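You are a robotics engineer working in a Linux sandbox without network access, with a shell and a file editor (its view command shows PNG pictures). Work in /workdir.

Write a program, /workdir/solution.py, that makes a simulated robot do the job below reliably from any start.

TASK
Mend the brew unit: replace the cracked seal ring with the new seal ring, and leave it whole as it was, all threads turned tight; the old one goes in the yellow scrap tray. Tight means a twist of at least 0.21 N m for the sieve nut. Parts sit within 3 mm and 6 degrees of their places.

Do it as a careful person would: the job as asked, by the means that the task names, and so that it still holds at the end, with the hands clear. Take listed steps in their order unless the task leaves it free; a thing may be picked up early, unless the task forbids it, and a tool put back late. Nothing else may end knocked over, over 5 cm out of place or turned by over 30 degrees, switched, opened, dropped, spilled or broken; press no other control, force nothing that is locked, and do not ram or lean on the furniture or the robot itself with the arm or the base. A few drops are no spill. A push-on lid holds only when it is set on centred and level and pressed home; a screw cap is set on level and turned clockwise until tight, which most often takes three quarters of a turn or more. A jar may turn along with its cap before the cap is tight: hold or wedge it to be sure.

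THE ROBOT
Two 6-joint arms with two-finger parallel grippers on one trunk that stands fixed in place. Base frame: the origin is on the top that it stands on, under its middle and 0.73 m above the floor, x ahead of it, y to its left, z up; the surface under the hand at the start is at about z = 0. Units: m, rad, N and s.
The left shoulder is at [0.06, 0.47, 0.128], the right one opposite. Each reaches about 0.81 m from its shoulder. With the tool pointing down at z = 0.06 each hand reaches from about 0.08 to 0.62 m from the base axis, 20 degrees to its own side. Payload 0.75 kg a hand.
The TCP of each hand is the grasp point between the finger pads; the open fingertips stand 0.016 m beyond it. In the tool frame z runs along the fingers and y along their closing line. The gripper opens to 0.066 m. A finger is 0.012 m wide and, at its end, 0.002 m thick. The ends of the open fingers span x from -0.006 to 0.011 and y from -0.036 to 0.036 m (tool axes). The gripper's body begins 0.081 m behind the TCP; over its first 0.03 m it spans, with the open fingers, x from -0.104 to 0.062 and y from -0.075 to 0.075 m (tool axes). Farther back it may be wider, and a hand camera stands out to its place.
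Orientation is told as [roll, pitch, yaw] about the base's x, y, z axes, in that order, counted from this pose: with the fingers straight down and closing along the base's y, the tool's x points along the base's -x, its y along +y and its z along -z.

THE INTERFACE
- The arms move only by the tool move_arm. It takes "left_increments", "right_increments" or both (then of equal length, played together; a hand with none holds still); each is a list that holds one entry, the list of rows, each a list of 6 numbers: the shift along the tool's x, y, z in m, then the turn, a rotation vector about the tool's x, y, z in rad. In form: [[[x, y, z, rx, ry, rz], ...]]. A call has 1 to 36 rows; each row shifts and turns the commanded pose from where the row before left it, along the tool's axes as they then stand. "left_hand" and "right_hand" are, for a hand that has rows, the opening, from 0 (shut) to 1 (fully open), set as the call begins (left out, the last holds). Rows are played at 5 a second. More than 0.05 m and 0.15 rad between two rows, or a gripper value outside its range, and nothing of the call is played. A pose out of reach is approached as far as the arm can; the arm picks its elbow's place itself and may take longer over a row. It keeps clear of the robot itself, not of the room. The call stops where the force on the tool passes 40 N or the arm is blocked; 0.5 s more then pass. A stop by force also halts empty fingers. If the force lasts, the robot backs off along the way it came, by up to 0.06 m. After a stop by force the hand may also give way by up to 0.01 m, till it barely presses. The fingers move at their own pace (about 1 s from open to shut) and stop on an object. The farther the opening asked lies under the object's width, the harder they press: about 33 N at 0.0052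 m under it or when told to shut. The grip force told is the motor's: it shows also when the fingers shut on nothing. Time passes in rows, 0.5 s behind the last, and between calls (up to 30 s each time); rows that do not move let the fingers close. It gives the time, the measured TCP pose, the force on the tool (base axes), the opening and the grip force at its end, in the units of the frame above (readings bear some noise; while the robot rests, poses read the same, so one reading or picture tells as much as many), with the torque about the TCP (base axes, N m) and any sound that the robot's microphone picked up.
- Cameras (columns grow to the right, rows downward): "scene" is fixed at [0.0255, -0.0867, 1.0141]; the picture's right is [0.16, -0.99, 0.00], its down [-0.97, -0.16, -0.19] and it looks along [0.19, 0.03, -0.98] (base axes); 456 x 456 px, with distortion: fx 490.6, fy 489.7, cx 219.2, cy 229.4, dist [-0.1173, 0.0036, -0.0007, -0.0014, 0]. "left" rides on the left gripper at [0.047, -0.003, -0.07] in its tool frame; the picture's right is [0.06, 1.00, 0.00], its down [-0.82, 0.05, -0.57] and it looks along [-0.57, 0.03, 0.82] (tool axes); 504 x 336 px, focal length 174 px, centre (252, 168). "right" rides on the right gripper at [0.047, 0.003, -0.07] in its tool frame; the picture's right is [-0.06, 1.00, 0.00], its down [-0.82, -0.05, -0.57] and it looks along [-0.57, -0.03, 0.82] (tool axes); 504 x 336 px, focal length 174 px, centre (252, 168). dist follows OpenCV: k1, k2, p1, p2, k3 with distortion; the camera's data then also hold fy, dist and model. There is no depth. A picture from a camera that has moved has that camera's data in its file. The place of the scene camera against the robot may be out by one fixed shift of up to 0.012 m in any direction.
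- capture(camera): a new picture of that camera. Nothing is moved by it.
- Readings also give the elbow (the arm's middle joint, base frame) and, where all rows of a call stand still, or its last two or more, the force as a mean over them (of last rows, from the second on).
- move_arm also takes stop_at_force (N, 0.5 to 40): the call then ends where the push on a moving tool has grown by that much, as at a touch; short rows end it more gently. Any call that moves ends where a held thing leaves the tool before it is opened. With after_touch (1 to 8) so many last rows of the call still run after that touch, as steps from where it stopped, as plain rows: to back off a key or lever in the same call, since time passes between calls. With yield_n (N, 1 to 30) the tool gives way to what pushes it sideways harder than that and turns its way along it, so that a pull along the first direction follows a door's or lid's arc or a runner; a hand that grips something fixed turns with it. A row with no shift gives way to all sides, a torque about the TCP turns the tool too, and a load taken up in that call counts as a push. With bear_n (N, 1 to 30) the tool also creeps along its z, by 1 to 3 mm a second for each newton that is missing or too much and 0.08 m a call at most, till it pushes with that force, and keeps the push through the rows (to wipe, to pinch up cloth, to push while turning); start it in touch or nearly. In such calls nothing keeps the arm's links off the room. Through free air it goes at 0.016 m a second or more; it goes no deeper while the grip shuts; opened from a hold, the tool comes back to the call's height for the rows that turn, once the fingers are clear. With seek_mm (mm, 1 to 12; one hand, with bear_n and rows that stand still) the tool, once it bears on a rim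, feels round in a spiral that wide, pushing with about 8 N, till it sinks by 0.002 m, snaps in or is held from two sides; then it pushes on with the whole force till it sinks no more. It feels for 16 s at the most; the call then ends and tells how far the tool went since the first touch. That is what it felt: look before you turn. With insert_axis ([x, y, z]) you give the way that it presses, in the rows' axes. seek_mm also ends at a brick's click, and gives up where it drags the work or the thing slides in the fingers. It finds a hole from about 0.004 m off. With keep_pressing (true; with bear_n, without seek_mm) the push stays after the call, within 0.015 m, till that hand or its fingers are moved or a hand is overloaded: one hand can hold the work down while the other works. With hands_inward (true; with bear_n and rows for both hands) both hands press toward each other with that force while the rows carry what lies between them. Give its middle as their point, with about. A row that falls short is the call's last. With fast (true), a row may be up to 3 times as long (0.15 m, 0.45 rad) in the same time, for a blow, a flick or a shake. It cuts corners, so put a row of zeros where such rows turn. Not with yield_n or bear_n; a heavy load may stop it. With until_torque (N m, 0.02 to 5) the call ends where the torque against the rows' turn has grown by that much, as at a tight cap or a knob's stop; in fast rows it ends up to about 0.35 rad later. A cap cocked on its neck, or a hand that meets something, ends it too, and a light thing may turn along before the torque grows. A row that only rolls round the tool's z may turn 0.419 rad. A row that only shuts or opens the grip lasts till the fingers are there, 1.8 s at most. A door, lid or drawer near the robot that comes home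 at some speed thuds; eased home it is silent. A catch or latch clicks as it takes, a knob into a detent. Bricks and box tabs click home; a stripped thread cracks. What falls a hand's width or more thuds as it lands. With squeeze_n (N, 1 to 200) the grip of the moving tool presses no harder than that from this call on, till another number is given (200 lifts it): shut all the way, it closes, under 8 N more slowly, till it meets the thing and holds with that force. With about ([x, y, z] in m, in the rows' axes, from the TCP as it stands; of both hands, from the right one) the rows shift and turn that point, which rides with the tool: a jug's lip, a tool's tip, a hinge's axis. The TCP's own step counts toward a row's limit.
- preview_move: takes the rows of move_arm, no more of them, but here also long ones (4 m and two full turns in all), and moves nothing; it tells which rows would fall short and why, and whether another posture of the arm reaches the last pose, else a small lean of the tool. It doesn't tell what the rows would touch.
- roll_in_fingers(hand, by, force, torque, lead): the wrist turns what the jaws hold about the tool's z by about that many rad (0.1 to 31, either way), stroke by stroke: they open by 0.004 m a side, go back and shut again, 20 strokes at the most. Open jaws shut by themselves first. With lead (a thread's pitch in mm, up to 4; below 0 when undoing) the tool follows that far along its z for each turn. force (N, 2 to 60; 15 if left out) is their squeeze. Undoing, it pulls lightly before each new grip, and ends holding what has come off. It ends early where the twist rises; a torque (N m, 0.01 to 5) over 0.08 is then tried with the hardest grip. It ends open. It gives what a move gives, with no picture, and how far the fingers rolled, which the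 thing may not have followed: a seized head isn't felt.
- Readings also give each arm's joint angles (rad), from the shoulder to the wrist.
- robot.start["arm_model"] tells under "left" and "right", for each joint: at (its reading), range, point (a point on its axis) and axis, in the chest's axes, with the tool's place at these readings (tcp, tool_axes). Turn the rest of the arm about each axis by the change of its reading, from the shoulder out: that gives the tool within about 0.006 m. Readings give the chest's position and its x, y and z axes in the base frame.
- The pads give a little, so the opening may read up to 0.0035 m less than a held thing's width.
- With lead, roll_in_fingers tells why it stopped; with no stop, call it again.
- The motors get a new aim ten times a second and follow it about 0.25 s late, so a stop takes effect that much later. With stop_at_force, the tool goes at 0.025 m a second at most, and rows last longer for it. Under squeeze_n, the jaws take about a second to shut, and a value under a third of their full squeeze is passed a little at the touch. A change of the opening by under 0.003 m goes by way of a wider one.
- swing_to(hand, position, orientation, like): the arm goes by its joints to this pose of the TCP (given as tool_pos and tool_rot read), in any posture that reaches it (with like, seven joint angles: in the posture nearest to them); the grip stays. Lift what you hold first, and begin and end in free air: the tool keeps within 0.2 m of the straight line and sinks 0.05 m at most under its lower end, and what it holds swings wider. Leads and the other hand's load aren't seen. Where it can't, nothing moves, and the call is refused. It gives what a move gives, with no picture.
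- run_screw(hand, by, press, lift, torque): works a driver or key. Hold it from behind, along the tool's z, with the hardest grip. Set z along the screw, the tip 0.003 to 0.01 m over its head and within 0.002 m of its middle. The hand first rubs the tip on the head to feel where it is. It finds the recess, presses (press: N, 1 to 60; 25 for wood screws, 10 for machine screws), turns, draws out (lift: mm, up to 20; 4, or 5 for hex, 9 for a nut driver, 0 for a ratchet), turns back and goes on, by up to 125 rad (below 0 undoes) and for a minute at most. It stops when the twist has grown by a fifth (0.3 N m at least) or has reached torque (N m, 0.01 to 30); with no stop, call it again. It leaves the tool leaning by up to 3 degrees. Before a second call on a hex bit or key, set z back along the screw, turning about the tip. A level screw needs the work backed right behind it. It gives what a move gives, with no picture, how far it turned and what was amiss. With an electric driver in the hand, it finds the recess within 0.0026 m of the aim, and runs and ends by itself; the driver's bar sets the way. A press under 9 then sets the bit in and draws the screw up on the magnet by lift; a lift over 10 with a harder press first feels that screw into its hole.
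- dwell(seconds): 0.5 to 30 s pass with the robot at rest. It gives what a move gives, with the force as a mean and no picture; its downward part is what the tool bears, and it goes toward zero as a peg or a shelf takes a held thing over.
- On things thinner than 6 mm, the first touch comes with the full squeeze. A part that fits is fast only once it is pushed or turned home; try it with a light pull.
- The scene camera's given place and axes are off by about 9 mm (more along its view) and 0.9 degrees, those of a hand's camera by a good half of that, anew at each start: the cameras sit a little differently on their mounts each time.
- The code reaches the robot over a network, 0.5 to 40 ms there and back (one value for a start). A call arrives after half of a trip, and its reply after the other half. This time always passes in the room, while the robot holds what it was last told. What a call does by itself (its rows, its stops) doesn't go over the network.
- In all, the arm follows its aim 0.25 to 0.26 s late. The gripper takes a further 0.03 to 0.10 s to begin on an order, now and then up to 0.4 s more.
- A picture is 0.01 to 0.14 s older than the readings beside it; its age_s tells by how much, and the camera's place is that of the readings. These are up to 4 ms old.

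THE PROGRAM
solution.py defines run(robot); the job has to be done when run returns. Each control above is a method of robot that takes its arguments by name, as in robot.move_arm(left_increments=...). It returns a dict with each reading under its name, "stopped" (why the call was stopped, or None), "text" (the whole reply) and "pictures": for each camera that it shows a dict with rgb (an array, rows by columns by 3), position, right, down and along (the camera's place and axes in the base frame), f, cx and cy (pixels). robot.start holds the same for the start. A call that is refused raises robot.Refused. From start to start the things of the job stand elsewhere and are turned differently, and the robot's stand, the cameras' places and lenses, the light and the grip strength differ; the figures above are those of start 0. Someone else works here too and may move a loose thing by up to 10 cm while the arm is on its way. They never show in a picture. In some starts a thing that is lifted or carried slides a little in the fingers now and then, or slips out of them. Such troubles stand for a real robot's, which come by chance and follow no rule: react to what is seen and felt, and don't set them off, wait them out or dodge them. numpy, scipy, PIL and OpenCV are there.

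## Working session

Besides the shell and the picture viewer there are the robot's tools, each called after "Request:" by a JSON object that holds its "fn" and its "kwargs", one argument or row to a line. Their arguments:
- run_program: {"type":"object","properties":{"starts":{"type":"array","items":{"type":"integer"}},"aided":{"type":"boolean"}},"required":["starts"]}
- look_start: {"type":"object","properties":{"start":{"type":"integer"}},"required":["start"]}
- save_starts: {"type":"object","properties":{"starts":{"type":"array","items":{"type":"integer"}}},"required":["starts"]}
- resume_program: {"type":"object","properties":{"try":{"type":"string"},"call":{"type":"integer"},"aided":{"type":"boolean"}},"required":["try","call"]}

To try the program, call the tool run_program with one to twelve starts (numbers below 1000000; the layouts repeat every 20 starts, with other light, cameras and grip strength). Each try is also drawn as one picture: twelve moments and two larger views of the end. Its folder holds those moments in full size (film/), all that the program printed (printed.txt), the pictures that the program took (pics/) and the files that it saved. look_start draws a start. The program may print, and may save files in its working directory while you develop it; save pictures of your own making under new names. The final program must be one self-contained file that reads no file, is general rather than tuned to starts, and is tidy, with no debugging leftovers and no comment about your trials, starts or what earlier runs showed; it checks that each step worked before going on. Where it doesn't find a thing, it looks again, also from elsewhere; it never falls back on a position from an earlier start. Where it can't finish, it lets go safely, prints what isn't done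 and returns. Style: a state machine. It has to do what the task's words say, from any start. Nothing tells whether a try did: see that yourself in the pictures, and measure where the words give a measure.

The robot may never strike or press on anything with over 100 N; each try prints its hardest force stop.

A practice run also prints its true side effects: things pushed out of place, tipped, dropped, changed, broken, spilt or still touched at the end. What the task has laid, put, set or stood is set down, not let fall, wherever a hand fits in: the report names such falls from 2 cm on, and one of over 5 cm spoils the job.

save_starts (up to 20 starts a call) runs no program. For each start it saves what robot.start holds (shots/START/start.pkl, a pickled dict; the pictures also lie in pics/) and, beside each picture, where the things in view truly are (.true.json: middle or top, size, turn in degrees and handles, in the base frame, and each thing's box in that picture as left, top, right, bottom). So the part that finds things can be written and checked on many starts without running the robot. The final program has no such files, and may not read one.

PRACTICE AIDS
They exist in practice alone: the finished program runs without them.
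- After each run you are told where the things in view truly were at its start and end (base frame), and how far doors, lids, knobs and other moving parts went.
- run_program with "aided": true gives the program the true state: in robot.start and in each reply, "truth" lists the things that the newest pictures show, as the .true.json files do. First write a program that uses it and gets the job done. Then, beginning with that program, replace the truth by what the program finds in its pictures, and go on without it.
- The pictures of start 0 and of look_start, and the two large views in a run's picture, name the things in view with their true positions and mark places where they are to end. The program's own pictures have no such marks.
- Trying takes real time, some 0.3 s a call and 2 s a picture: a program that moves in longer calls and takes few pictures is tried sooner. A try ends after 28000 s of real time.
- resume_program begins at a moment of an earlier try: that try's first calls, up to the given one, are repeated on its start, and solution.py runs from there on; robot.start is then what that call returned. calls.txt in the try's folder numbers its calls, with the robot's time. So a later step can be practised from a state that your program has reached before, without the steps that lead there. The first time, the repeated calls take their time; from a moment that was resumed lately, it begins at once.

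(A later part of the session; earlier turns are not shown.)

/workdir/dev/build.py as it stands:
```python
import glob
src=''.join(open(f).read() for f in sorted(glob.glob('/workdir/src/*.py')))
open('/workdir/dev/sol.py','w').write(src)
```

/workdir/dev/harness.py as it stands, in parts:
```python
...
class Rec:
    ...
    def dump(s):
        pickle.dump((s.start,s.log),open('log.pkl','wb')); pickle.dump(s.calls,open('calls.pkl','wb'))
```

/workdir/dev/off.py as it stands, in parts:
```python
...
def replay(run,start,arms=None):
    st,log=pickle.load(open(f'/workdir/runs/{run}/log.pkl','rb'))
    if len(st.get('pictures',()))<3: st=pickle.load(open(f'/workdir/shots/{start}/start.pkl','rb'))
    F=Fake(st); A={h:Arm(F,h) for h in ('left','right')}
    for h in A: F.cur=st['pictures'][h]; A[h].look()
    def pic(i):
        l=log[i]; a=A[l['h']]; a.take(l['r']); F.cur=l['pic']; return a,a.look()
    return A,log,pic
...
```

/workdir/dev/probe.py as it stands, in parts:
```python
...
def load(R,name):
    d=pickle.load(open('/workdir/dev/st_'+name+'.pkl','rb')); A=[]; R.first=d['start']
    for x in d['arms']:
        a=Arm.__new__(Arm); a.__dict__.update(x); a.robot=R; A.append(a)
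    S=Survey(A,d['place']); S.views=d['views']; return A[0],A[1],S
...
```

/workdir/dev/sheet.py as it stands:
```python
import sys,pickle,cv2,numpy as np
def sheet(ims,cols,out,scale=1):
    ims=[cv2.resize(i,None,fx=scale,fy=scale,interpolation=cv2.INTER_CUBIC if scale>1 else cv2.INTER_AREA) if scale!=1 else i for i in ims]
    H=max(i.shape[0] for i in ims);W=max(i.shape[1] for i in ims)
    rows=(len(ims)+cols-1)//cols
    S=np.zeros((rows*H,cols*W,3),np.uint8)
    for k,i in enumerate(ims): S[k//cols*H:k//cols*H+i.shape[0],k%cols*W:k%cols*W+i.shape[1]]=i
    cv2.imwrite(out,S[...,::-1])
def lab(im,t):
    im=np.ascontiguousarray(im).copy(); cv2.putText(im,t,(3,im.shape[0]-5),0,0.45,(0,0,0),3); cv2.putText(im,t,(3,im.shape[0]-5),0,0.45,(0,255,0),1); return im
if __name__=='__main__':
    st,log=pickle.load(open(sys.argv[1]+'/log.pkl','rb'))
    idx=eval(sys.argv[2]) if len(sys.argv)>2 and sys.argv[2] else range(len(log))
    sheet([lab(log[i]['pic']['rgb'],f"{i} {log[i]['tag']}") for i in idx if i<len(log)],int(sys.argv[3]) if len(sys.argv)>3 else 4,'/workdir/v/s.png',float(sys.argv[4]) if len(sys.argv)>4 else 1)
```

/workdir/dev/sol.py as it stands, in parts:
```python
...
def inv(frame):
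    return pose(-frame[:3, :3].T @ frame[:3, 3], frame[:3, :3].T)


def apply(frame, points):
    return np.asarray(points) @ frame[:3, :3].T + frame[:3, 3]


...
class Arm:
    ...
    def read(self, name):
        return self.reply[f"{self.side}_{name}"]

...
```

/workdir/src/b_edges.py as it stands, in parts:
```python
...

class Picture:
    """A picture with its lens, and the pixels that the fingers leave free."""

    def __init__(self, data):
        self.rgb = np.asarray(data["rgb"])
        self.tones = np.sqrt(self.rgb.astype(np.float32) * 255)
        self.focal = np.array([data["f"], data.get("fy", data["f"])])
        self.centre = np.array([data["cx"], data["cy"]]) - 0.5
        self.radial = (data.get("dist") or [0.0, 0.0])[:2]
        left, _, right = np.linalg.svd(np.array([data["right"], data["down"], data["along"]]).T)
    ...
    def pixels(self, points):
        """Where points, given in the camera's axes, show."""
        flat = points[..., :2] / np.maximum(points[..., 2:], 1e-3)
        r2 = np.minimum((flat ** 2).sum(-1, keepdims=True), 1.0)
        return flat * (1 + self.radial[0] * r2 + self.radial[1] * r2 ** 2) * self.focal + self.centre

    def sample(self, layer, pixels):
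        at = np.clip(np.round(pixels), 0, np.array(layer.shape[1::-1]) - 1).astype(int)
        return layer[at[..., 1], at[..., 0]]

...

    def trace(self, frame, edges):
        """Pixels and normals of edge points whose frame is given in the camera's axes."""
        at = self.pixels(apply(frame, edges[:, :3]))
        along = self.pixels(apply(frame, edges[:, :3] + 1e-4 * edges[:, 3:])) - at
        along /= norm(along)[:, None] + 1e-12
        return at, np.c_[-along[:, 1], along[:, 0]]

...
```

Request:
{"fn": "run_program", "kwargs": {
  "starts": [10,11,12,13,14,15,16,17,18,19],
  "aided": true
}}

```text
start 10: the program ran to its end; ended at 22 s after 13 calls; force stops 0; side effects: none; picture: runs/023_start10/film.png
truly, at the start (base frame, m): new seal ring middle [0.141, -0.158, 0.004], turned 25.0 degrees; shower sieve middle [0.21, 0.09, 0.105], turned -90.0 degrees; sieve nut middle [0.21, 0.09, 0.118], turned -90.0 degrees; cracked seal ring middle [0.21, 0.09, 0.096], turned -90.0 degrees; yellow scrap tray top [0.268, -0.225, 0.004], turned -109.0 degrees; leaflet middle [0.46, 0.01, 0.133], turned -88.0 degrees; scrap tray middle [0.268, -0.225, 0.013], turned -109.0 degrees
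truly, at the end (base frame, m): new seal ring middle [0.141, -0.158, 0.004], turned 25.0 degrees; shower sieve middle [0.21, 0.09, 0.105], turned -90.0 degrees; sieve nut middle [0.21, 0.09, 0.118], turned -90.0 degrees; cracked seal ring middle [0.21, 0.09, 0.096], turned -90.0 degrees; yellow scrap tray top [0.268, -0.225, 0.004], turned -109.0 degrees; scrap tray middle [0.268, -0.225, 0.013], turned -109.0 degrees; leaflet middle [0.46, 0.01, 0.133], turned -88.0 degrees

start 11: the program ran to its end; ended at 22 s after 13 calls; force stops 0; side effects: none; picture: runs/023_start11/film.png
truly, at the start (base frame, m): new seal ring middle [0.218, -0.059, 0.004], turned -147.0 degrees; shower sieve middle [0.31, 0.14, 0.105], turned -90.0 degrees; sieve nut middle [0.31, 0.14, 0.118], turned -90.0 degrees; cracked seal ring middle [0.31, 0.14, 0.096], turned -90.0 degrees; yellow scrap tray top [0.418, -0.158, 0.004], turned -93.0 degrees; scrap tray middle [0.418, -0.158, 0.013], turned -93.0 degrees; leaflet middle [0.562, 0.146, 0.133], turned -86.0 degrees
truly, at the end (base frame, m): new seal ring middle [0.218, -0.059, 0.004], turned -147.0 degrees; shower sieve middle [0.31, 0.14, 0.105], turned -90.0 degrees; sieve nut middle [0.31, 0.14, 0.118], turned -90.0 degrees; cracked seal ring middle [0.31, 0.14, 0.096], turned -90.0 degrees; yellow scrap tray top [0.418, -0.158, 0.004], turned -93.0 degrees; scrap tray middle [0.418, -0.158, 0.013], turned -93.0 degrees; leaflet middle [0.562, 0.146, 0.133], turned -86.0 degrees

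start 12: the program ran to its end; ended at 22 s after 13 calls; force stops 0; side effects: none; picture: runs/023_start12/film.png
truly, at the start (base frame, m): new seal ring middle [0.194, 0.011, 0.004], turned -10.0 degrees; shower sieve middle [0.31, 0.14, 0.105], turned -90.0 degrees; sieve nut middle [0.31, 0.14, 0.118], turned -90.0 degrees; cracked seal ring middle [0.31, 0.14, 0.096], turned -90.0 degrees; yellow scrap tray top [0.319, -0.083, 0.004], turned -93.0 degrees; scrap tray middle [0.319, -0.083, 0.013], turned -93.0 degrees; leaflet middle [0.597, 0.141, 0.133], turned -85.0 degrees
truly, at the end (base frame, m): new seal ring middle [0.194, 0.011, 0.004], turned -10.0 degrees; shower sieve middle [0.31, 0.14, 0.105], turned -90.0 degrees; sieve nut middle [0.31, 0.14, 0.118], turned -90.0 degrees; cracked seal ring middle [0.31, 0.14, 0.096], turned -90.0 degrees; yellow scrap tray top [0.319, -0.083, 0.004], turned -93.0 degrees; scrap tray middle [0.319, -0.083, 0.013], turned -93.0 degrees; leaflet middle [0.597, 0.141, 0.133], turned -85.0 degrees

start 13: the program ran to its end; ended at 22 s after 13 calls; force stops 0; side effects: none; picture: runs/023_start13/film.png
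truly, at the start (base frame, m): new seal ring middle [0.047, -0.145, 0.004], turned -160.0 degrees; shower sieve middle [0.21, 0.04, 0.105], turned -90.0 degrees; sieve nut middle [0.21, 0.04, 0.118], turned -90.0 degrees; cracked seal ring middle [0.21, 0.04, 0.096], turned -90.0 degrees; yellow scrap tray top [0.254, -0.231, 0.004], turned -97.0 degrees; notepad middle [0.47, 0.47, 0.004], turned -83.0 degrees; scrap tray middle [0.254, -0.231, 0.013], turned -97.0 degrees; leaflet middle [0.463, -0.091, 0.133], turned -92.0 degrees
truly, at the end (base frame, m): new seal ring middle [0.047, -0.145, 0.004], turned -160.0 degrees; shower sieve middle [0.21, 0.04, 0.105], turned -90.0 degrees; sieve nut middle [0.21, 0.04, 0.118], turned -90.0 degrees; cracked seal ring middle [0.21, 0.04, 0.096], turned -90.0 degrees; yellow scrap tray top [0.254, -0.231, 0.004], turned -97.0 degrees; scrap tray middle [0.254, -0.231, 0.013], turned -97.0 degrees; leaflet middle [0.463, -0.091, 0.133], turned -92.0 degrees

start 14: the program ran to its end; ended at 22 s after 13 calls; force stops 0; side effects: none; picture: runs/023_start14/film.png
truly, at the start (base frame, m): new seal ring middle [0.128, -0.017, 0.004], turned 4.0 degrees; shower sieve middle [0.31, 0.14, 0.105], turned -90.0 degrees; sieve nut middle [0.31, 0.14, 0.118], turned -90.0 degrees; cracked seal ring middle [0.31, 0.14, 0.096], turned -90.0 degrees; yellow scrap tray top [0.377, -0.127, 0.004], turned -101.0 degrees; scrap tray middle [0.377, -0.127, 0.013], turned -101.0 degrees; leaflet middle [0.619, 0.135, 0.133], turned -97.0 degrees
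truly, at the end (base frame, m): new seal ring middle [0.128, -0.017, 0.004], turned 4.0 degrees; shower sieve middle [0.31, 0.14, 0.105], turned -90.0 degrees; sieve nut middle [0.31, 0.14, 0.118], turned -90.0 degrees; cracked seal ring middle [0.31, 0.14, 0.096], turned -90.0 degrees; yellow scrap tray top [0.377, -0.127, 0.004], turned -101.0 degrees; scrap tray middle [0.377, -0.127, 0.013], turned -101.0 degrees

start 15: the program ran to its end; ended at 23 s after 13 calls; force stops 0; side effects: none; picture: runs/023_start15/film.png
truly, at the start (base frame, m): new seal ring middle [0.124, -0.066, 0.004], turned 78.0 degrees; shower sieve middle [0.26, 0.14, 0.105], turned -90.0 degrees; sieve nut middle [0.26, 0.14, 0.118], turned -90.0 degrees; cracked seal ring middle [0.26, 0.14, 0.096], turned -90.0 degrees; yellow scrap tray top [0.225, -0.216, 0.004], turned -122.0 degrees; leaflet middle [0.517, 0.099, 0.133], turned -92.0 degrees; scrap tray middle [0.225, -0.216, 0.013], turned -122.0 degrees
truly, at the end (base frame, m): new seal ring middle [0.124, -0.066, 0.004], turned 78.0 degrees; shower sieve middle [0.26, 0.14, 0.105], turned -90.0 degrees; sieve nut middle [0.26, 0.14, 0.118], turned -90.0 degrees; cracked seal ring middle [0.26, 0.14, 0.096], turned -90.0 degrees; yellow scrap tray top [0.225, -0.216, 0.004], turned -122.0 degrees; scrap tray middle [0.225, -0.216, 0.013], turned -122.0 degrees; leaflet middle [0.517, 0.099, 0.133], turned -92.0 degrees

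start 16: the program ran to its end; ended at 22 s after 13 calls; force stops 0; side effects: none; picture: runs/023_start16/film.png
truly, at the start (base frame, m): new seal ring middle [0.179, -0.128, 0.004], turned 125.0 degrees; shower sieve middle [0.26, 0.14, 0.105], turned -90.0 degrees; sieve nut middle [0.26, 0.14, 0.118], turned -90.0 degrees; cracked seal ring middle [0.26, 0.14, 0.096], turned -90.0 degrees; yellow scrap tray top [0.347, -0.2, 0.004], turned -71.0 degrees; leaflet middle [0.532, 0.147, 0.133], turned -81.0 degrees; scrap tray middle [0.347, -0.2, 0.013], turned -71.0 degrees
truly, at the end (base frame, m): new seal ring middle [0.179, -0.128, 0.004], turned 125.0 degrees; shower sieve middle [0.26, 0.14, 0.105], turned -90.0 degrees; sieve nut middle [0.26, 0.14, 0.118], turned -90.0 degrees; cracked seal ring middle [0.26, 0.14, 0.096], turned -90.0 degrees; yellow scrap tray top [0.347, -0.2, 0.004], turned -71.0 degrees; scrap tray middle [0.347, -0.2, 0.013], turned -71.0 degrees; leaflet middle [0.532, 0.147, 0.133], turned -81.0 degrees

start 17: the program ran to its end; ended at 22 s after 13 calls; force stops 0; side effects: none; picture: runs/023_start17/film.png
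truly, at the start (base frame, m): new seal ring middle [0.163, -0.195, 0.004], turned -9.0 degrees; shower sieve middle [0.26, 0.14, 0.105], turned -90.0 degrees; sieve nut middle [0.26, 0.14, 0.118], turned -90.0 degrees; cracked seal ring middle [0.26, 0.14, 0.096], turned -90.0 degrees; yellow scrap tray top [0.314, -0.144, 0.004], turned -126.0 degrees; scrap tray middle [0.314, -0.144, 0.013], turned -126.0 degrees; leaflet middle [0.554, 0.033, 0.133], turned -83.0 degrees
truly, at the end (base frame, m): new seal ring middle [0.163, -0.195, 0.004], turned -9.0 degrees; shower sieve middle [0.26, 0.14, 0.105], turned -90.0 degrees; sieve nut middle [0.26, 0.14, 0.118], turned -90.0 degrees; cracked seal ring middle [0.26, 0.14, 0.096], turned -90.0 degrees; yellow scrap tray top [0.314, -0.144, 0.004], turned -126.0 degrees; scrap tray middle [0.314, -0.144, 0.013], turned -126.0 degrees; leaflet middle [0.554, 0.033, 0.133], turned -83.0 degrees

start 18: the program ran to its end; ended at 22 s after 13 calls; force stops 0; side effects: none; picture: runs/023_start18/film.png
truly, at the start (base frame, m): new seal ring middle [0.244, -0.11, 0.004], turned -13.0 degrees; shower sieve middle [0.31, 0.14, 0.105], turned -90.0 degrees; sieve nut middle [0.31, 0.14, 0.118], turned -90.0 degrees; cracked seal ring middle [0.31, 0.14, 0.096], turned -90.0 degrees; yellow scrap tray top [0.385, -0.185, 0.004], turned -70.0 degrees; leaflet middle [0.542, 0.164, 0.133], turned -73.0 degrees; scrap tray middle [0.385, -0.185, 0.013], turned -70.0 degrees
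truly, at the end (base frame, m): new seal ring middle [0.244, -0.11, 0.004], turned -13.0 degrees; shower sieve middle [0.31, 0.14, 0.105], turned -90.0 degrees; sieve nut middle [0.31, 0.14, 0.118], turned -90.0 degrees; cracked seal ring middle [0.31, 0.14, 0.096], turned -90.0 degrees; yellow scrap tray top [0.385, -0.185, 0.004], turned -70.0 degrees; scrap tray middle [0.385, -0.185, 0.013], turned -70.0 degrees; leaflet middle [0.542, 0.164, 0.133], turned -73.0 degrees

start 19: the program ran to its end; ended at 22 s after 13 calls; force stops 0; side effects: none; picture: runs/023_start19/film.png
truly, at the start (base frame, m): new seal ring middle [0.036, -0.111, 0.004], turned -168.0 degrees; shower sieve middle [0.21, 0.04, 0.105], turned -90.0 degrees; sieve nut middle [0.21, 0.04, 0.118], turned -90.0 degrees; cracked seal ring middle [0.21, 0.04, 0.096], turned -90.0 degrees; yellow scrap tray top [0.324, -0.221, 0.004], turned -74.0 degrees; scrap tray middle [0.324, -0.221, 0.013], turned -74.0 degrees; leaflet middle [0.524, 0.022, 0.133], turned -87.0 degrees
truly, at the end (base frame, m): new seal ring middle [0.036, -0.111, 0.004], turned -168.0 degrees; shower sieve middle [0.21, 0.04, 0.105], turned -90.0 degrees; sieve nut middle [0.21, 0.04, 0.118], turned -90.0 degrees; cracked seal ring middle [0.21, 0.04, 0.096], turned -90.0 degrees; yellow scrap tray top [0.324, -0.221, 0.004], turned -74.0 degrees; scrap tray middle [0.324, -0.221, 0.013], turned -74.0 degrees; leaflet middle [0.524, 0.022, 0.133], turned -87.0 degrees
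```

```bash
cd /workdir/dev && cat > t15.py <<'E'
import pickle,sys
from sheet import *
ims=[]
for s in eval(sys.argv[1]):
    st,log=pickle.load(open(f'/workdir/runs/{22+s//10:03d}_start{s}/log.pkl','rb'))
    ims+=[lab(l['pic']['rgb'],f"{s} {l['h']}") for l in log]
sheet(ims,6,'/workdir/v/s.png',0.62)
E
python3 t15.py "[0,1,3,5,6,7,9]"
```

```text
(no output)
```

View /workdir/v/s.png

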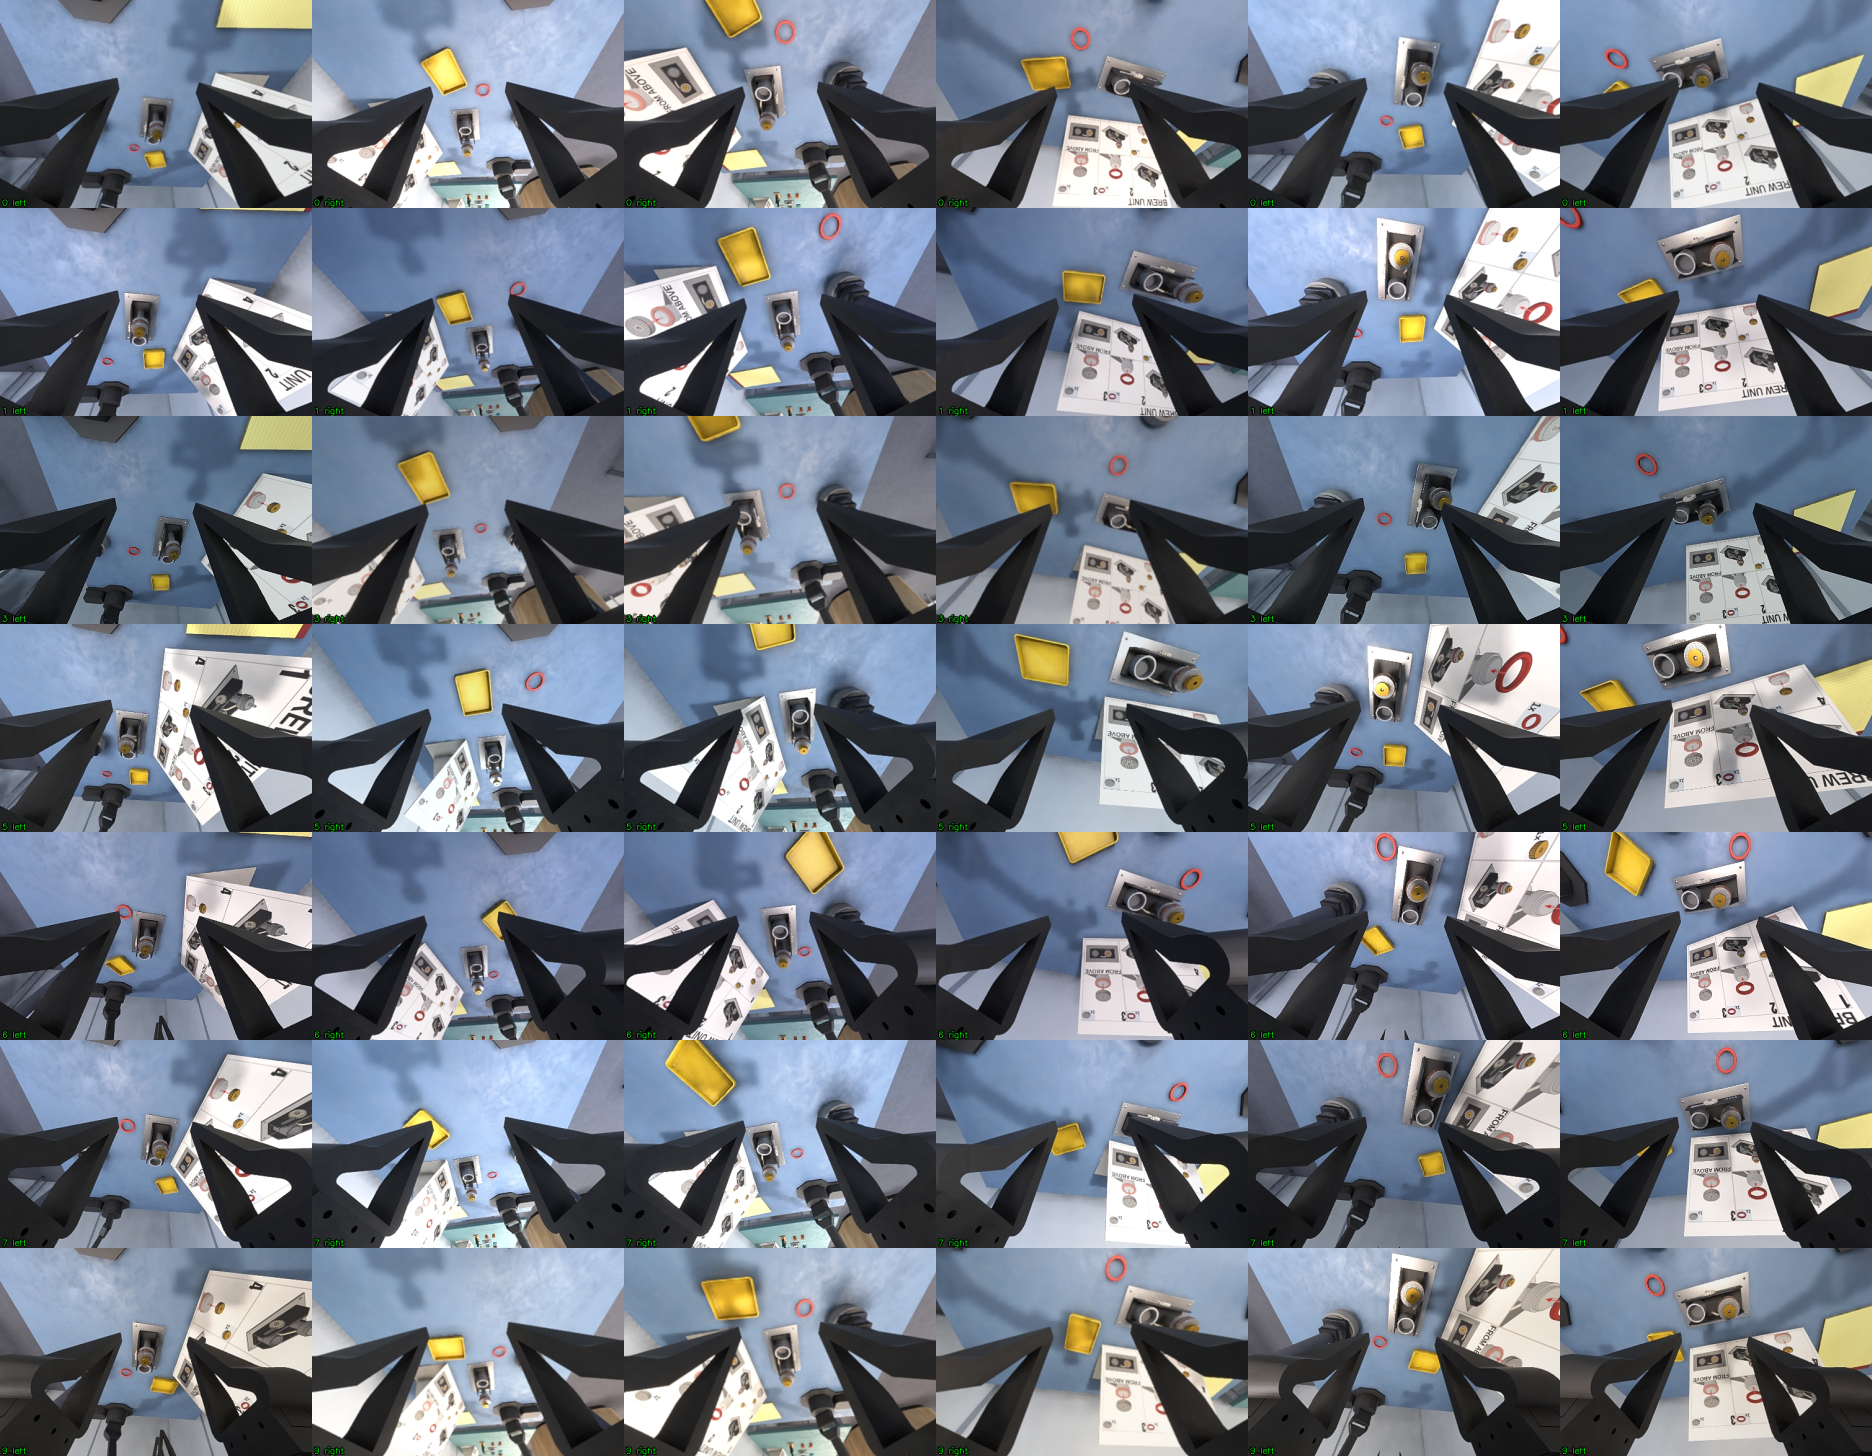

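```bash
cd /workdir/dev && cat > t16.py <<'E'
from off import *
import sys
P={}
for s in range(20):
    A,log,pic=replay(f'{22+s//10:03d}_start{s}',s)
    P[s]=[]
    for i in range(len(log)):
        a,p=pic(i); p.side=a.side; p.joints=a.joints; P[s].append(p)
pickle.dump(P,open('P.pkl','wb'))
E
time python3 t16.py; cat > t17.py <<'E'
from off import *
P=pickle.load(open('P.pkl','rb')); ims=[]
for s in range(20):
    o=[]
    for p in (P[s][2],P[s][3],P[s][4],P[s][5]):
        c=cv2.GaussianBlur(p.rgb.astype(np.float32),(0,0),1.0)+4
        b=np.log(c[...,2]/c[...,0]); g=np.log(c[...,1]/np.sqrt(c[...,0]*c[...,2]))
        fing=(p.free==0)&(c.mean(2)<70)&(c.mean(2)>15)
        white=(c.min(2)>150)&(c.max(2)<245)&(abs(b)<np.median(b[p.free>0])-.15)
        o.append([np.median(b[fing]),np.median(b[white]) if white.sum() else 9,np.median(b[p.free>0]),np.median(g[fing]),np.median(g[p.free>0])])
        if s in(0,3,5,9,12,18): 
            v=b-np.median(b[fing]); ims.append(cv2.applyColorMap((np.clip((v+.1)/.7,0,1)*255).astype(np.uint8),cv2.COLORMAP_JET)[...,::-1])
    print(s,*np.array(o))
sheet(ims,4,'/workdir/v/s.png',.8)
E
python3 t17.py
```

```text
0 [ 0.06  0.03  0.22 -0.03 -0.02] [ 0.01  0.04  0.26 -0.03 -0.02] [ 0.11 -0.03  0.29 -0.02 -0.02] [ 0.12 -0.01  0.34 -0.02 -0.01]
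1 [ 0.2   0.    0.33 -0.05 -0.03] [ 0.15 -0.01  0.37 -0.05 -0.03] [ 0.11 -0.01  0.24 -0.03 -0.03] [ 0.12 -0.02  0.29 -0.04 -0.03]
2 [ 0.03 -0.    0.19 -0.02 -0.02] [-0.02  0.01  0.24 -0.02 -0.01] [ 0.09 -0.02  0.22 -0.01 -0.01] [ 0.08  0.01  0.31 -0.02 -0.01]
3 [ 0.08 -0.04  0.24 -0.02 -0.01] [ 0.04 -0.05  0.28 -0.02 -0.01] [0.19 0.04 0.36 0.01 0.  ] [0.19 0.01 0.42 0.   0.01]
4 [ 0.06 -0.03  0.21 -0.01 -0.  ] [ 0.01  0.02  0.24 -0.    0.  ] [ 0.04 -0.02  0.18 -0.   -0.  ] [ 0.03  0.03  0.28 -0.01  0.  ]
5 [ 0.15  0.1   0.33 -0.01 -0.01] [ 0.13  0.11  0.34 -0.01 -0.  ] [ 0.07  0.    0.16 -0.02 -0.01] [ 0.08  9.    0.06 -0.02 -0.01]
6 [ 0.14 -0.01  0.34 -0.05 -0.04] [ 0.14 -0.01  0.36 -0.05 -0.04] [ 0.09 -0.02  0.18 -0.04 -0.03] [ 0.05 -0.03  0.25 -0.04 -0.03]
7 [ 0.11 -0.    0.29 -0.02 -0.02] [ 0.06  0.1   0.32 -0.02 -0.02] [ 0.1  -0.    0.18 -0.02 -0.02] [ 0.06 -0.04  0.34 -0.03 -0.02]
8 [ 0.05  0.01  0.17 -0.03 -0.01] [-0.    0.02  0.24 -0.03 -0.02] [ 0.02  0.    0.16 -0.02 -0.01] [-0.03  0.04  0.26 -0.02 -0.01]
9 [-0.03 -0.01  0.19 -0.01 -0.  ] [-0.07  0.    0.21 -0.01 -0.  ] [-0.05  9.    0.05 -0.01 -0.01] [-0.08 -0.05  0.24 -0.01 -0.  ]
10 [ 0.19 -0.    0.29  0.    0.01] [0.11 0.   0.35 0.   0.01] [ 0.07 -0.03  0.22 -0.   -0.  ] [ 0.09 -0.04  0.29 -0.01  0.  ]
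11 [ 0.17  0.02  0.33 -0.03 -0.02] [ 0.12  0.12  0.35 -0.03 -0.02] [ 0.12 -0.04  0.23 -0.04 -0.03] [ 0.16 -0.04  0.36 -0.04 -0.03]
12 [ 0.16  0.05  0.33 -0.01 -0.  ] [ 0.11  0.14  0.35 -0.    0.  ] [ 0.05  9.    0.14 -0.02 -0.02] [ 0.02  0.02  0.3  -0.02 -0.02]
13 [ 0.11 -0.04  0.21 -0.02 -0.01] [ 0.04  0.05  0.3  -0.01 -0.  ] [ 0.06 -0.03  0.3  -0.02 -0.02] [ 0.05 -0.05  0.29 -0.02 -0.01]
14 [ 0.05  0.    0.18 -0.02 -0.01] [-0.    0.03  0.26 -0.02 -0.01] [ 0.12 -0.01  0.18 -0.01 -0.  ] [ 0.07  0.11  0.33 -0.01 -0.01]
15 [ 0.1  -0.02  0.26 -0.02 -0.01] [ 0.05  0.06  0.28 -0.01 -0.01] [ 0.08 -0.03  0.21 -0.01 -0.01] [ 0.06  0.04  0.28 -0.02 -0.01]
16 [ 0.09  0.01  0.25 -0.01 -0.01] [ 0.03  0.07  0.29 -0.01 -0.01] [ 0.05  0.    0.16 -0.03 -0.02] [-0.01 -0.    0.3  -0.03 -0.02]
17 [ 0.05  0.01  0.2  -0.03 -0.02] [-0.02  0.03  0.22 -0.03 -0.02] [ 0.01  9.    0.15 -0.01 -0.01] [-0.02  0.01  0.26 -0.01 -0.  ]
18 [ 0.11 -0.03  0.29 -0.04 -0.03] [ 0.09  0.1   0.31 -0.03 -0.02] [ 0.06 -0.01  0.18 -0.02 -0.02] [ 0.07 -0.03  0.31 -0.03 -0.01]
19 [-0.    0.01  0.2  -0.    0.  ] [-0.03 -0.05  0.25  0.    0.01] [-0.12  9.    0.13  0.02  0.02] [-0.1   9.    0.13  0.02  0.02]
real	0m14.550s
user	0m11.849s
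sys	0m2.591s
```

View /workdir/v/s.png

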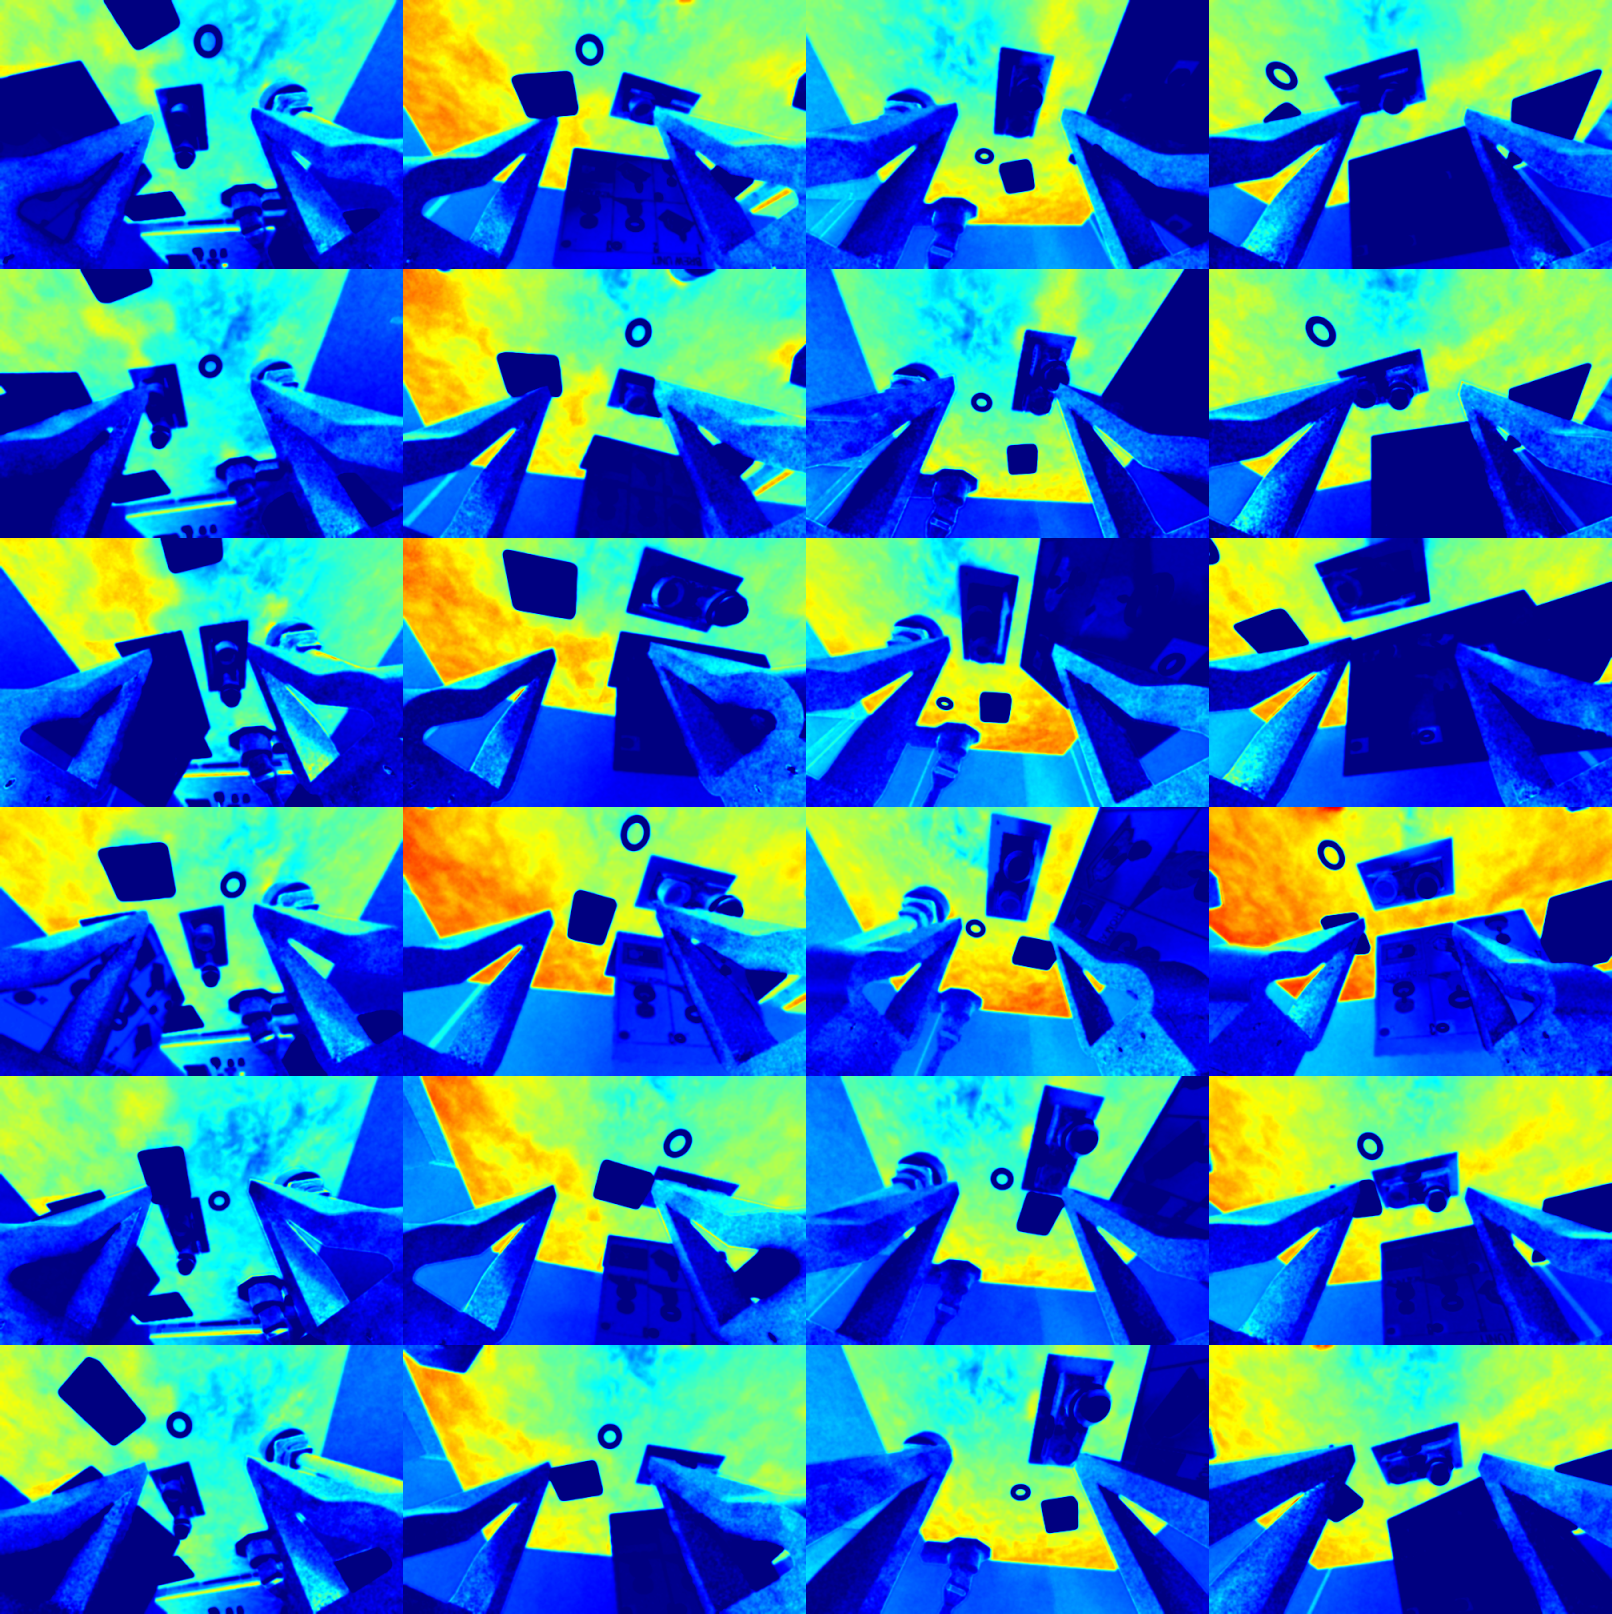

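```bash
cd /workdir && python3 - <<'E'
import pickle
for r in ('017','018'):
    st,log=pickle.load(open(f'runs/{r}_start0/log.pkl','rb')); print([(i,l['tag']) for i,l in enumerate(log)])
E
python3 dev/sheet.py runs/017_start0 "" 6 0.6
```

```text
[(0, 'over sieve nut'), (1, 'over sieve nut'), (2, 'over sieve nut'), (3, 'nut'), (4, 'nut'), (5, 'nut'), (6, 'nut'), (7, 'nut'), (8, 'nut'), (9, 'sieve on'), (10, 'sieve on'), (11, 'sieve on'), (12, 'sieve on'), (13, 'sieve on'), (14, 'sieve on'), (15, 'sieve on'), (16, 'at sieve'), (17, 'at sieve'), (18, 'at sieve'), (19, 'over shower sieve'), (20, 'over shower sieve'), (21, 'over shower sieve'), (22, 'sieve'), (23, 'sieve'), (24, 'sieve'), (25, 'sieve'), (26, 'sieve'), (27, 'sieve'), (28, 'ring on'), (29, 'ring on'), (30, 'ring on'), (31, 'ring on'), (32, 'ring on'), (33, 'ring on'), (34, 'ring on'), (35, 'at ring'), (36, 'at ring'), (37, 'at ring'), (38, 'over cracked seal ring'), (39, 'over cracked seal ring'), (40, 'over cracked seal ring'), (41, 'ring'), (42, 'ring'), (43, 'ring'), (44, 'ring'), (45, 'ring'), (46, 'ring'), (47, 'bare'), (48, 'bare'), (49, 'bare'), (50, 'bare'), (51, 'bare'), (52, 'bare')]
[(0, ''), (1, ''), (2, ''), (3, ''), (4, ''), (5, ''), (6, ''), (7, ''), (8, ''), (9, ''), (10, ''), (11, ''), (12, ''), (13, ''), (14, ''), (15, ''), (16, ''), (17, ''), (18, ''), (19, ''), (20, ''), (21, ''), (22, '')]
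```

View /workdir/v/s.png

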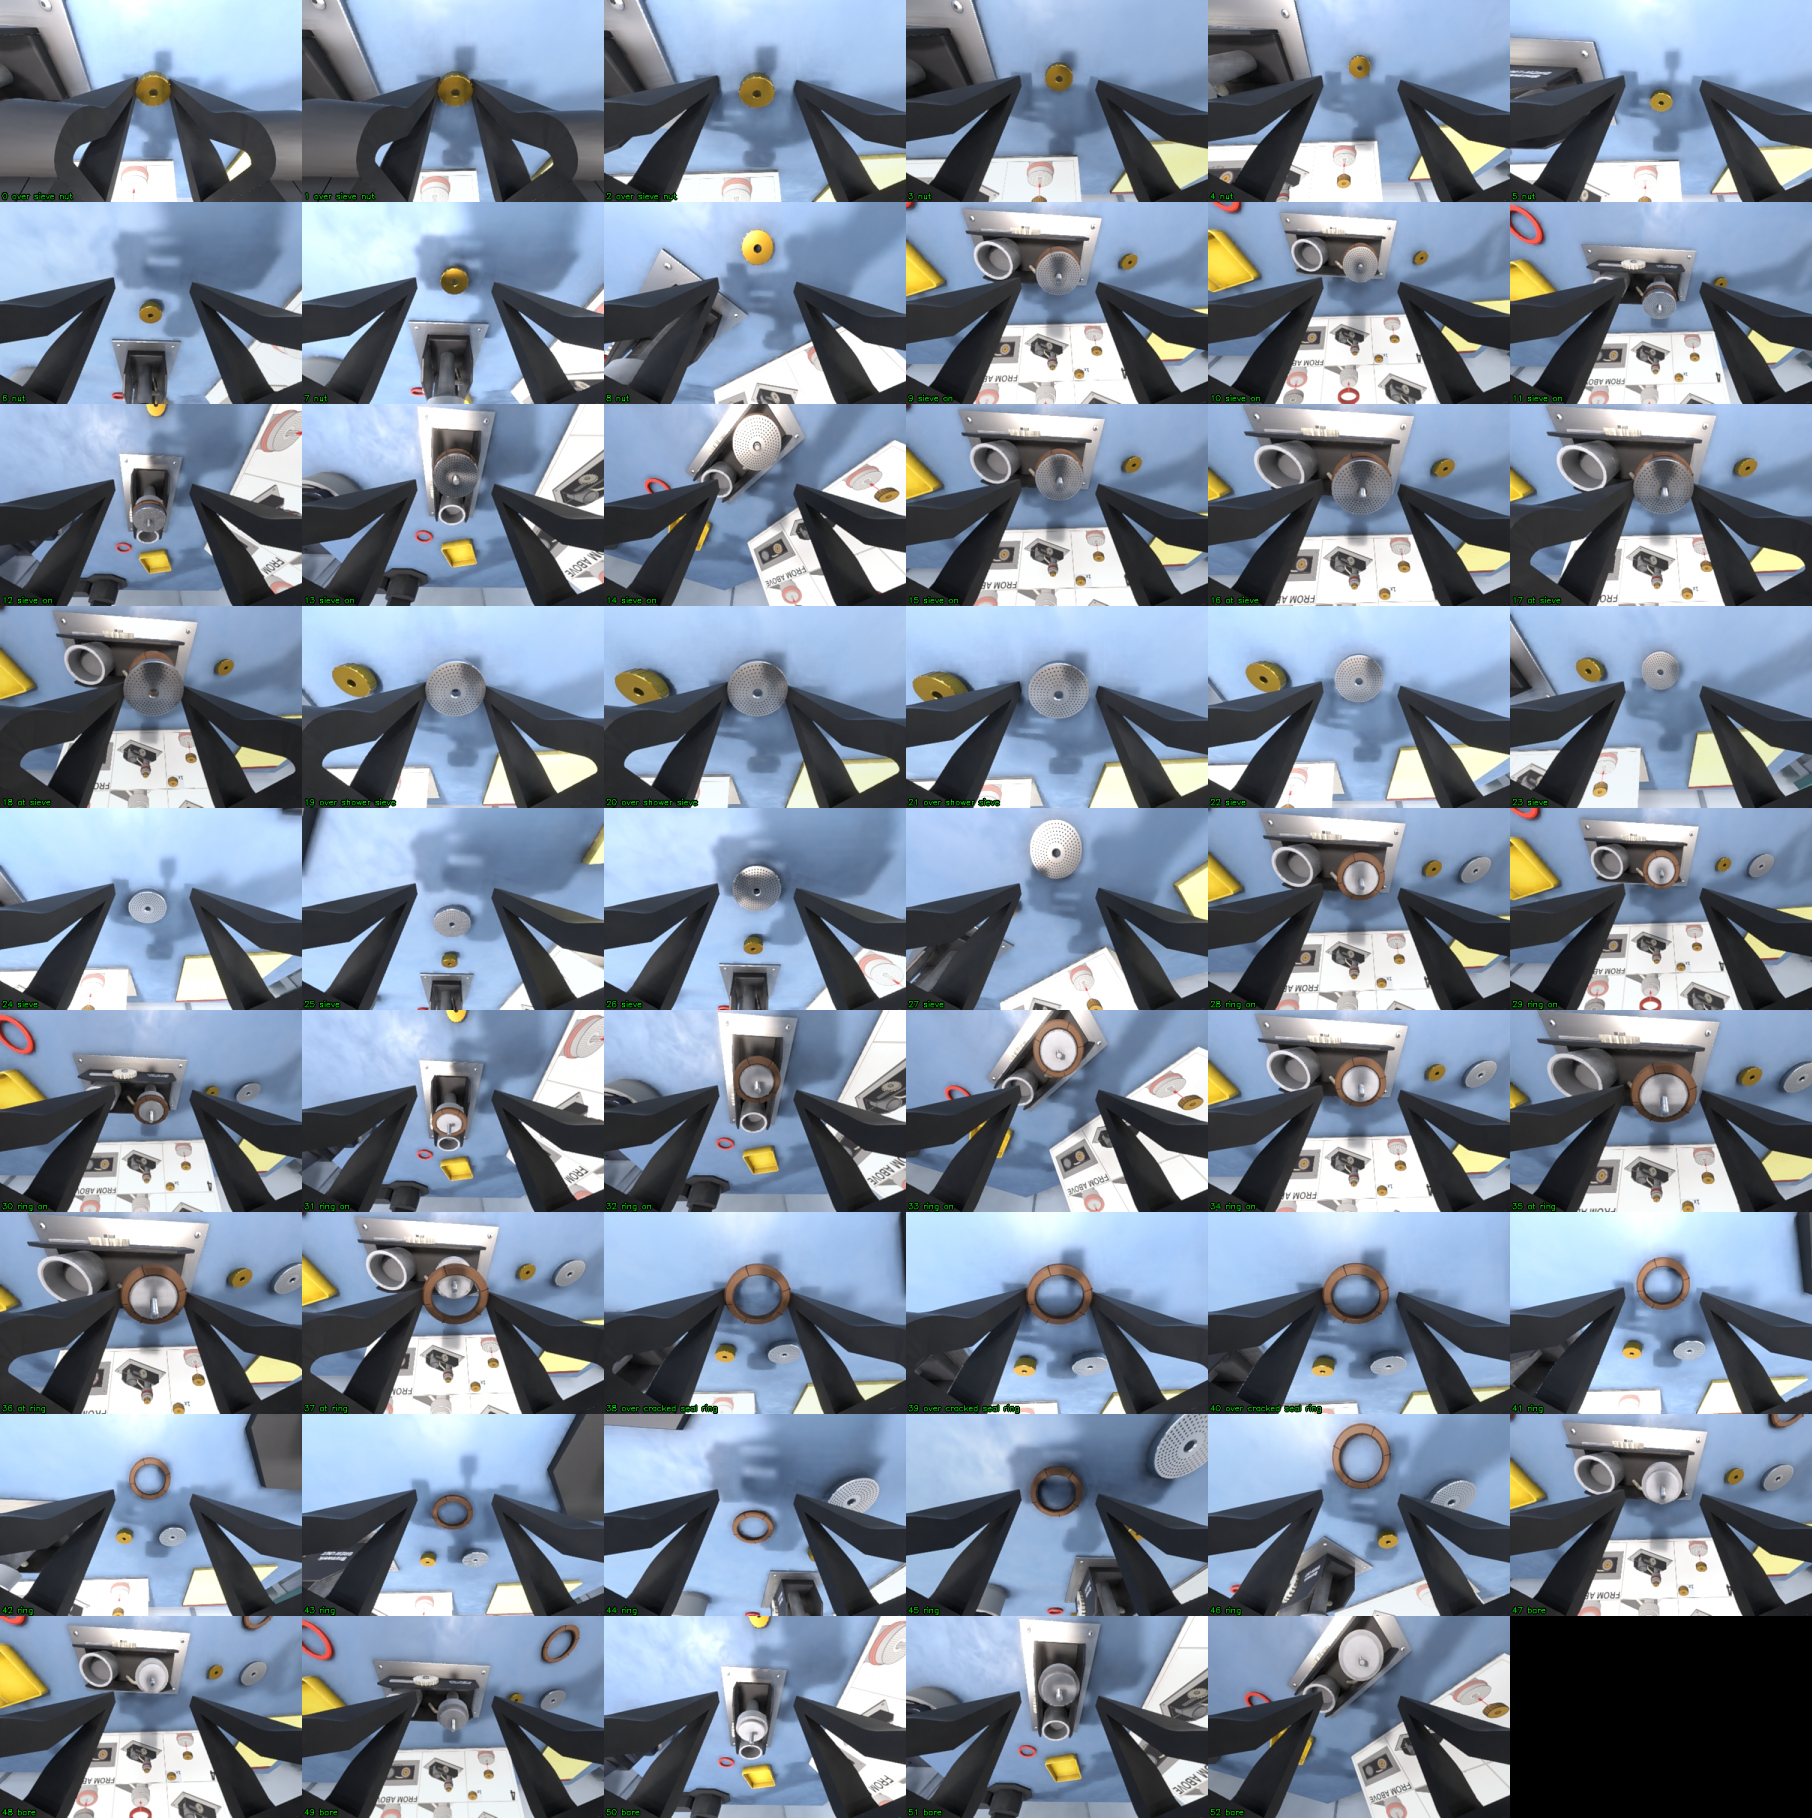

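```bash
cd /workdir && python3 - <<'E'
s=open('src/b_edges.py').read()
s=s.replace('''class Picture:
    """A picture with its lens''','''HIDDEN, TABLE, GREY, RED, BROWN, YELLOW = range(6)


class Picture:
    """A picture with its lens''')
s=s.replace('''    def trace(self, frame, edges):''','''    def colours(self):
        """Each pixel's kind of colour, with the dark fingers taken as neutral."""
        soft = cv2.GaussianBlur(self.rgb.astype(np.float32), (0, 0), 0.8) + 4
        fingers = (self.free == 0) & (soft.mean(2) > 15) & (soft.mean(2) < 80)
        red, green, blue = np.moveaxis(soft / np.median(soft[fingers] / soft[fingers][:, 1:2], 0), 2, 0)
        warm, hue = red > 1.35 * blue, (green - blue) / np.maximum(red - blue, 1)
        return np.select([self.free == 0, blue > 1.07 * red, ~warm, hue < 0.22, hue < 0.52],
                         [HIDDEN, TABLE, GREY, RED, BROWN], YELLOW)

    def colours_at(self, points):
        """The kind of colour that shows at points of the base frame."""
        return self.sample(self.colours(), self.pixels(apply(inv(self.camera), points)))

    def trace(self, frame, edges):''')
open('src/b_edges.py','w').write(s)
E
python3 dev/build.py; cd dev; python3 t16.py; cat > t17.py <<'E'
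from off import *
P=pickle.load(open('P.pkl','rb')); ims=[]
pal=np.array([[0,0,0],[60,100,200],[200,200,200],[255,0,0],[0,200,0],[255,255,0]],np.uint8)
for s in (0,3,5,9,10,19):
    ims+=[pal[p.colours()] for p in P[s][2:]]
A,log,pic=replay('017_start0',0)
for i in (5,8,10,14,19,23,24,25,26,27,29,33,39,42,43,45,48,49): ims.append(pal[pic(i)[1].colours()])
sheet(ims,6,'/workdir/v/s.png',.62)
E
python3 t17.py
```

```text
(no output)
```

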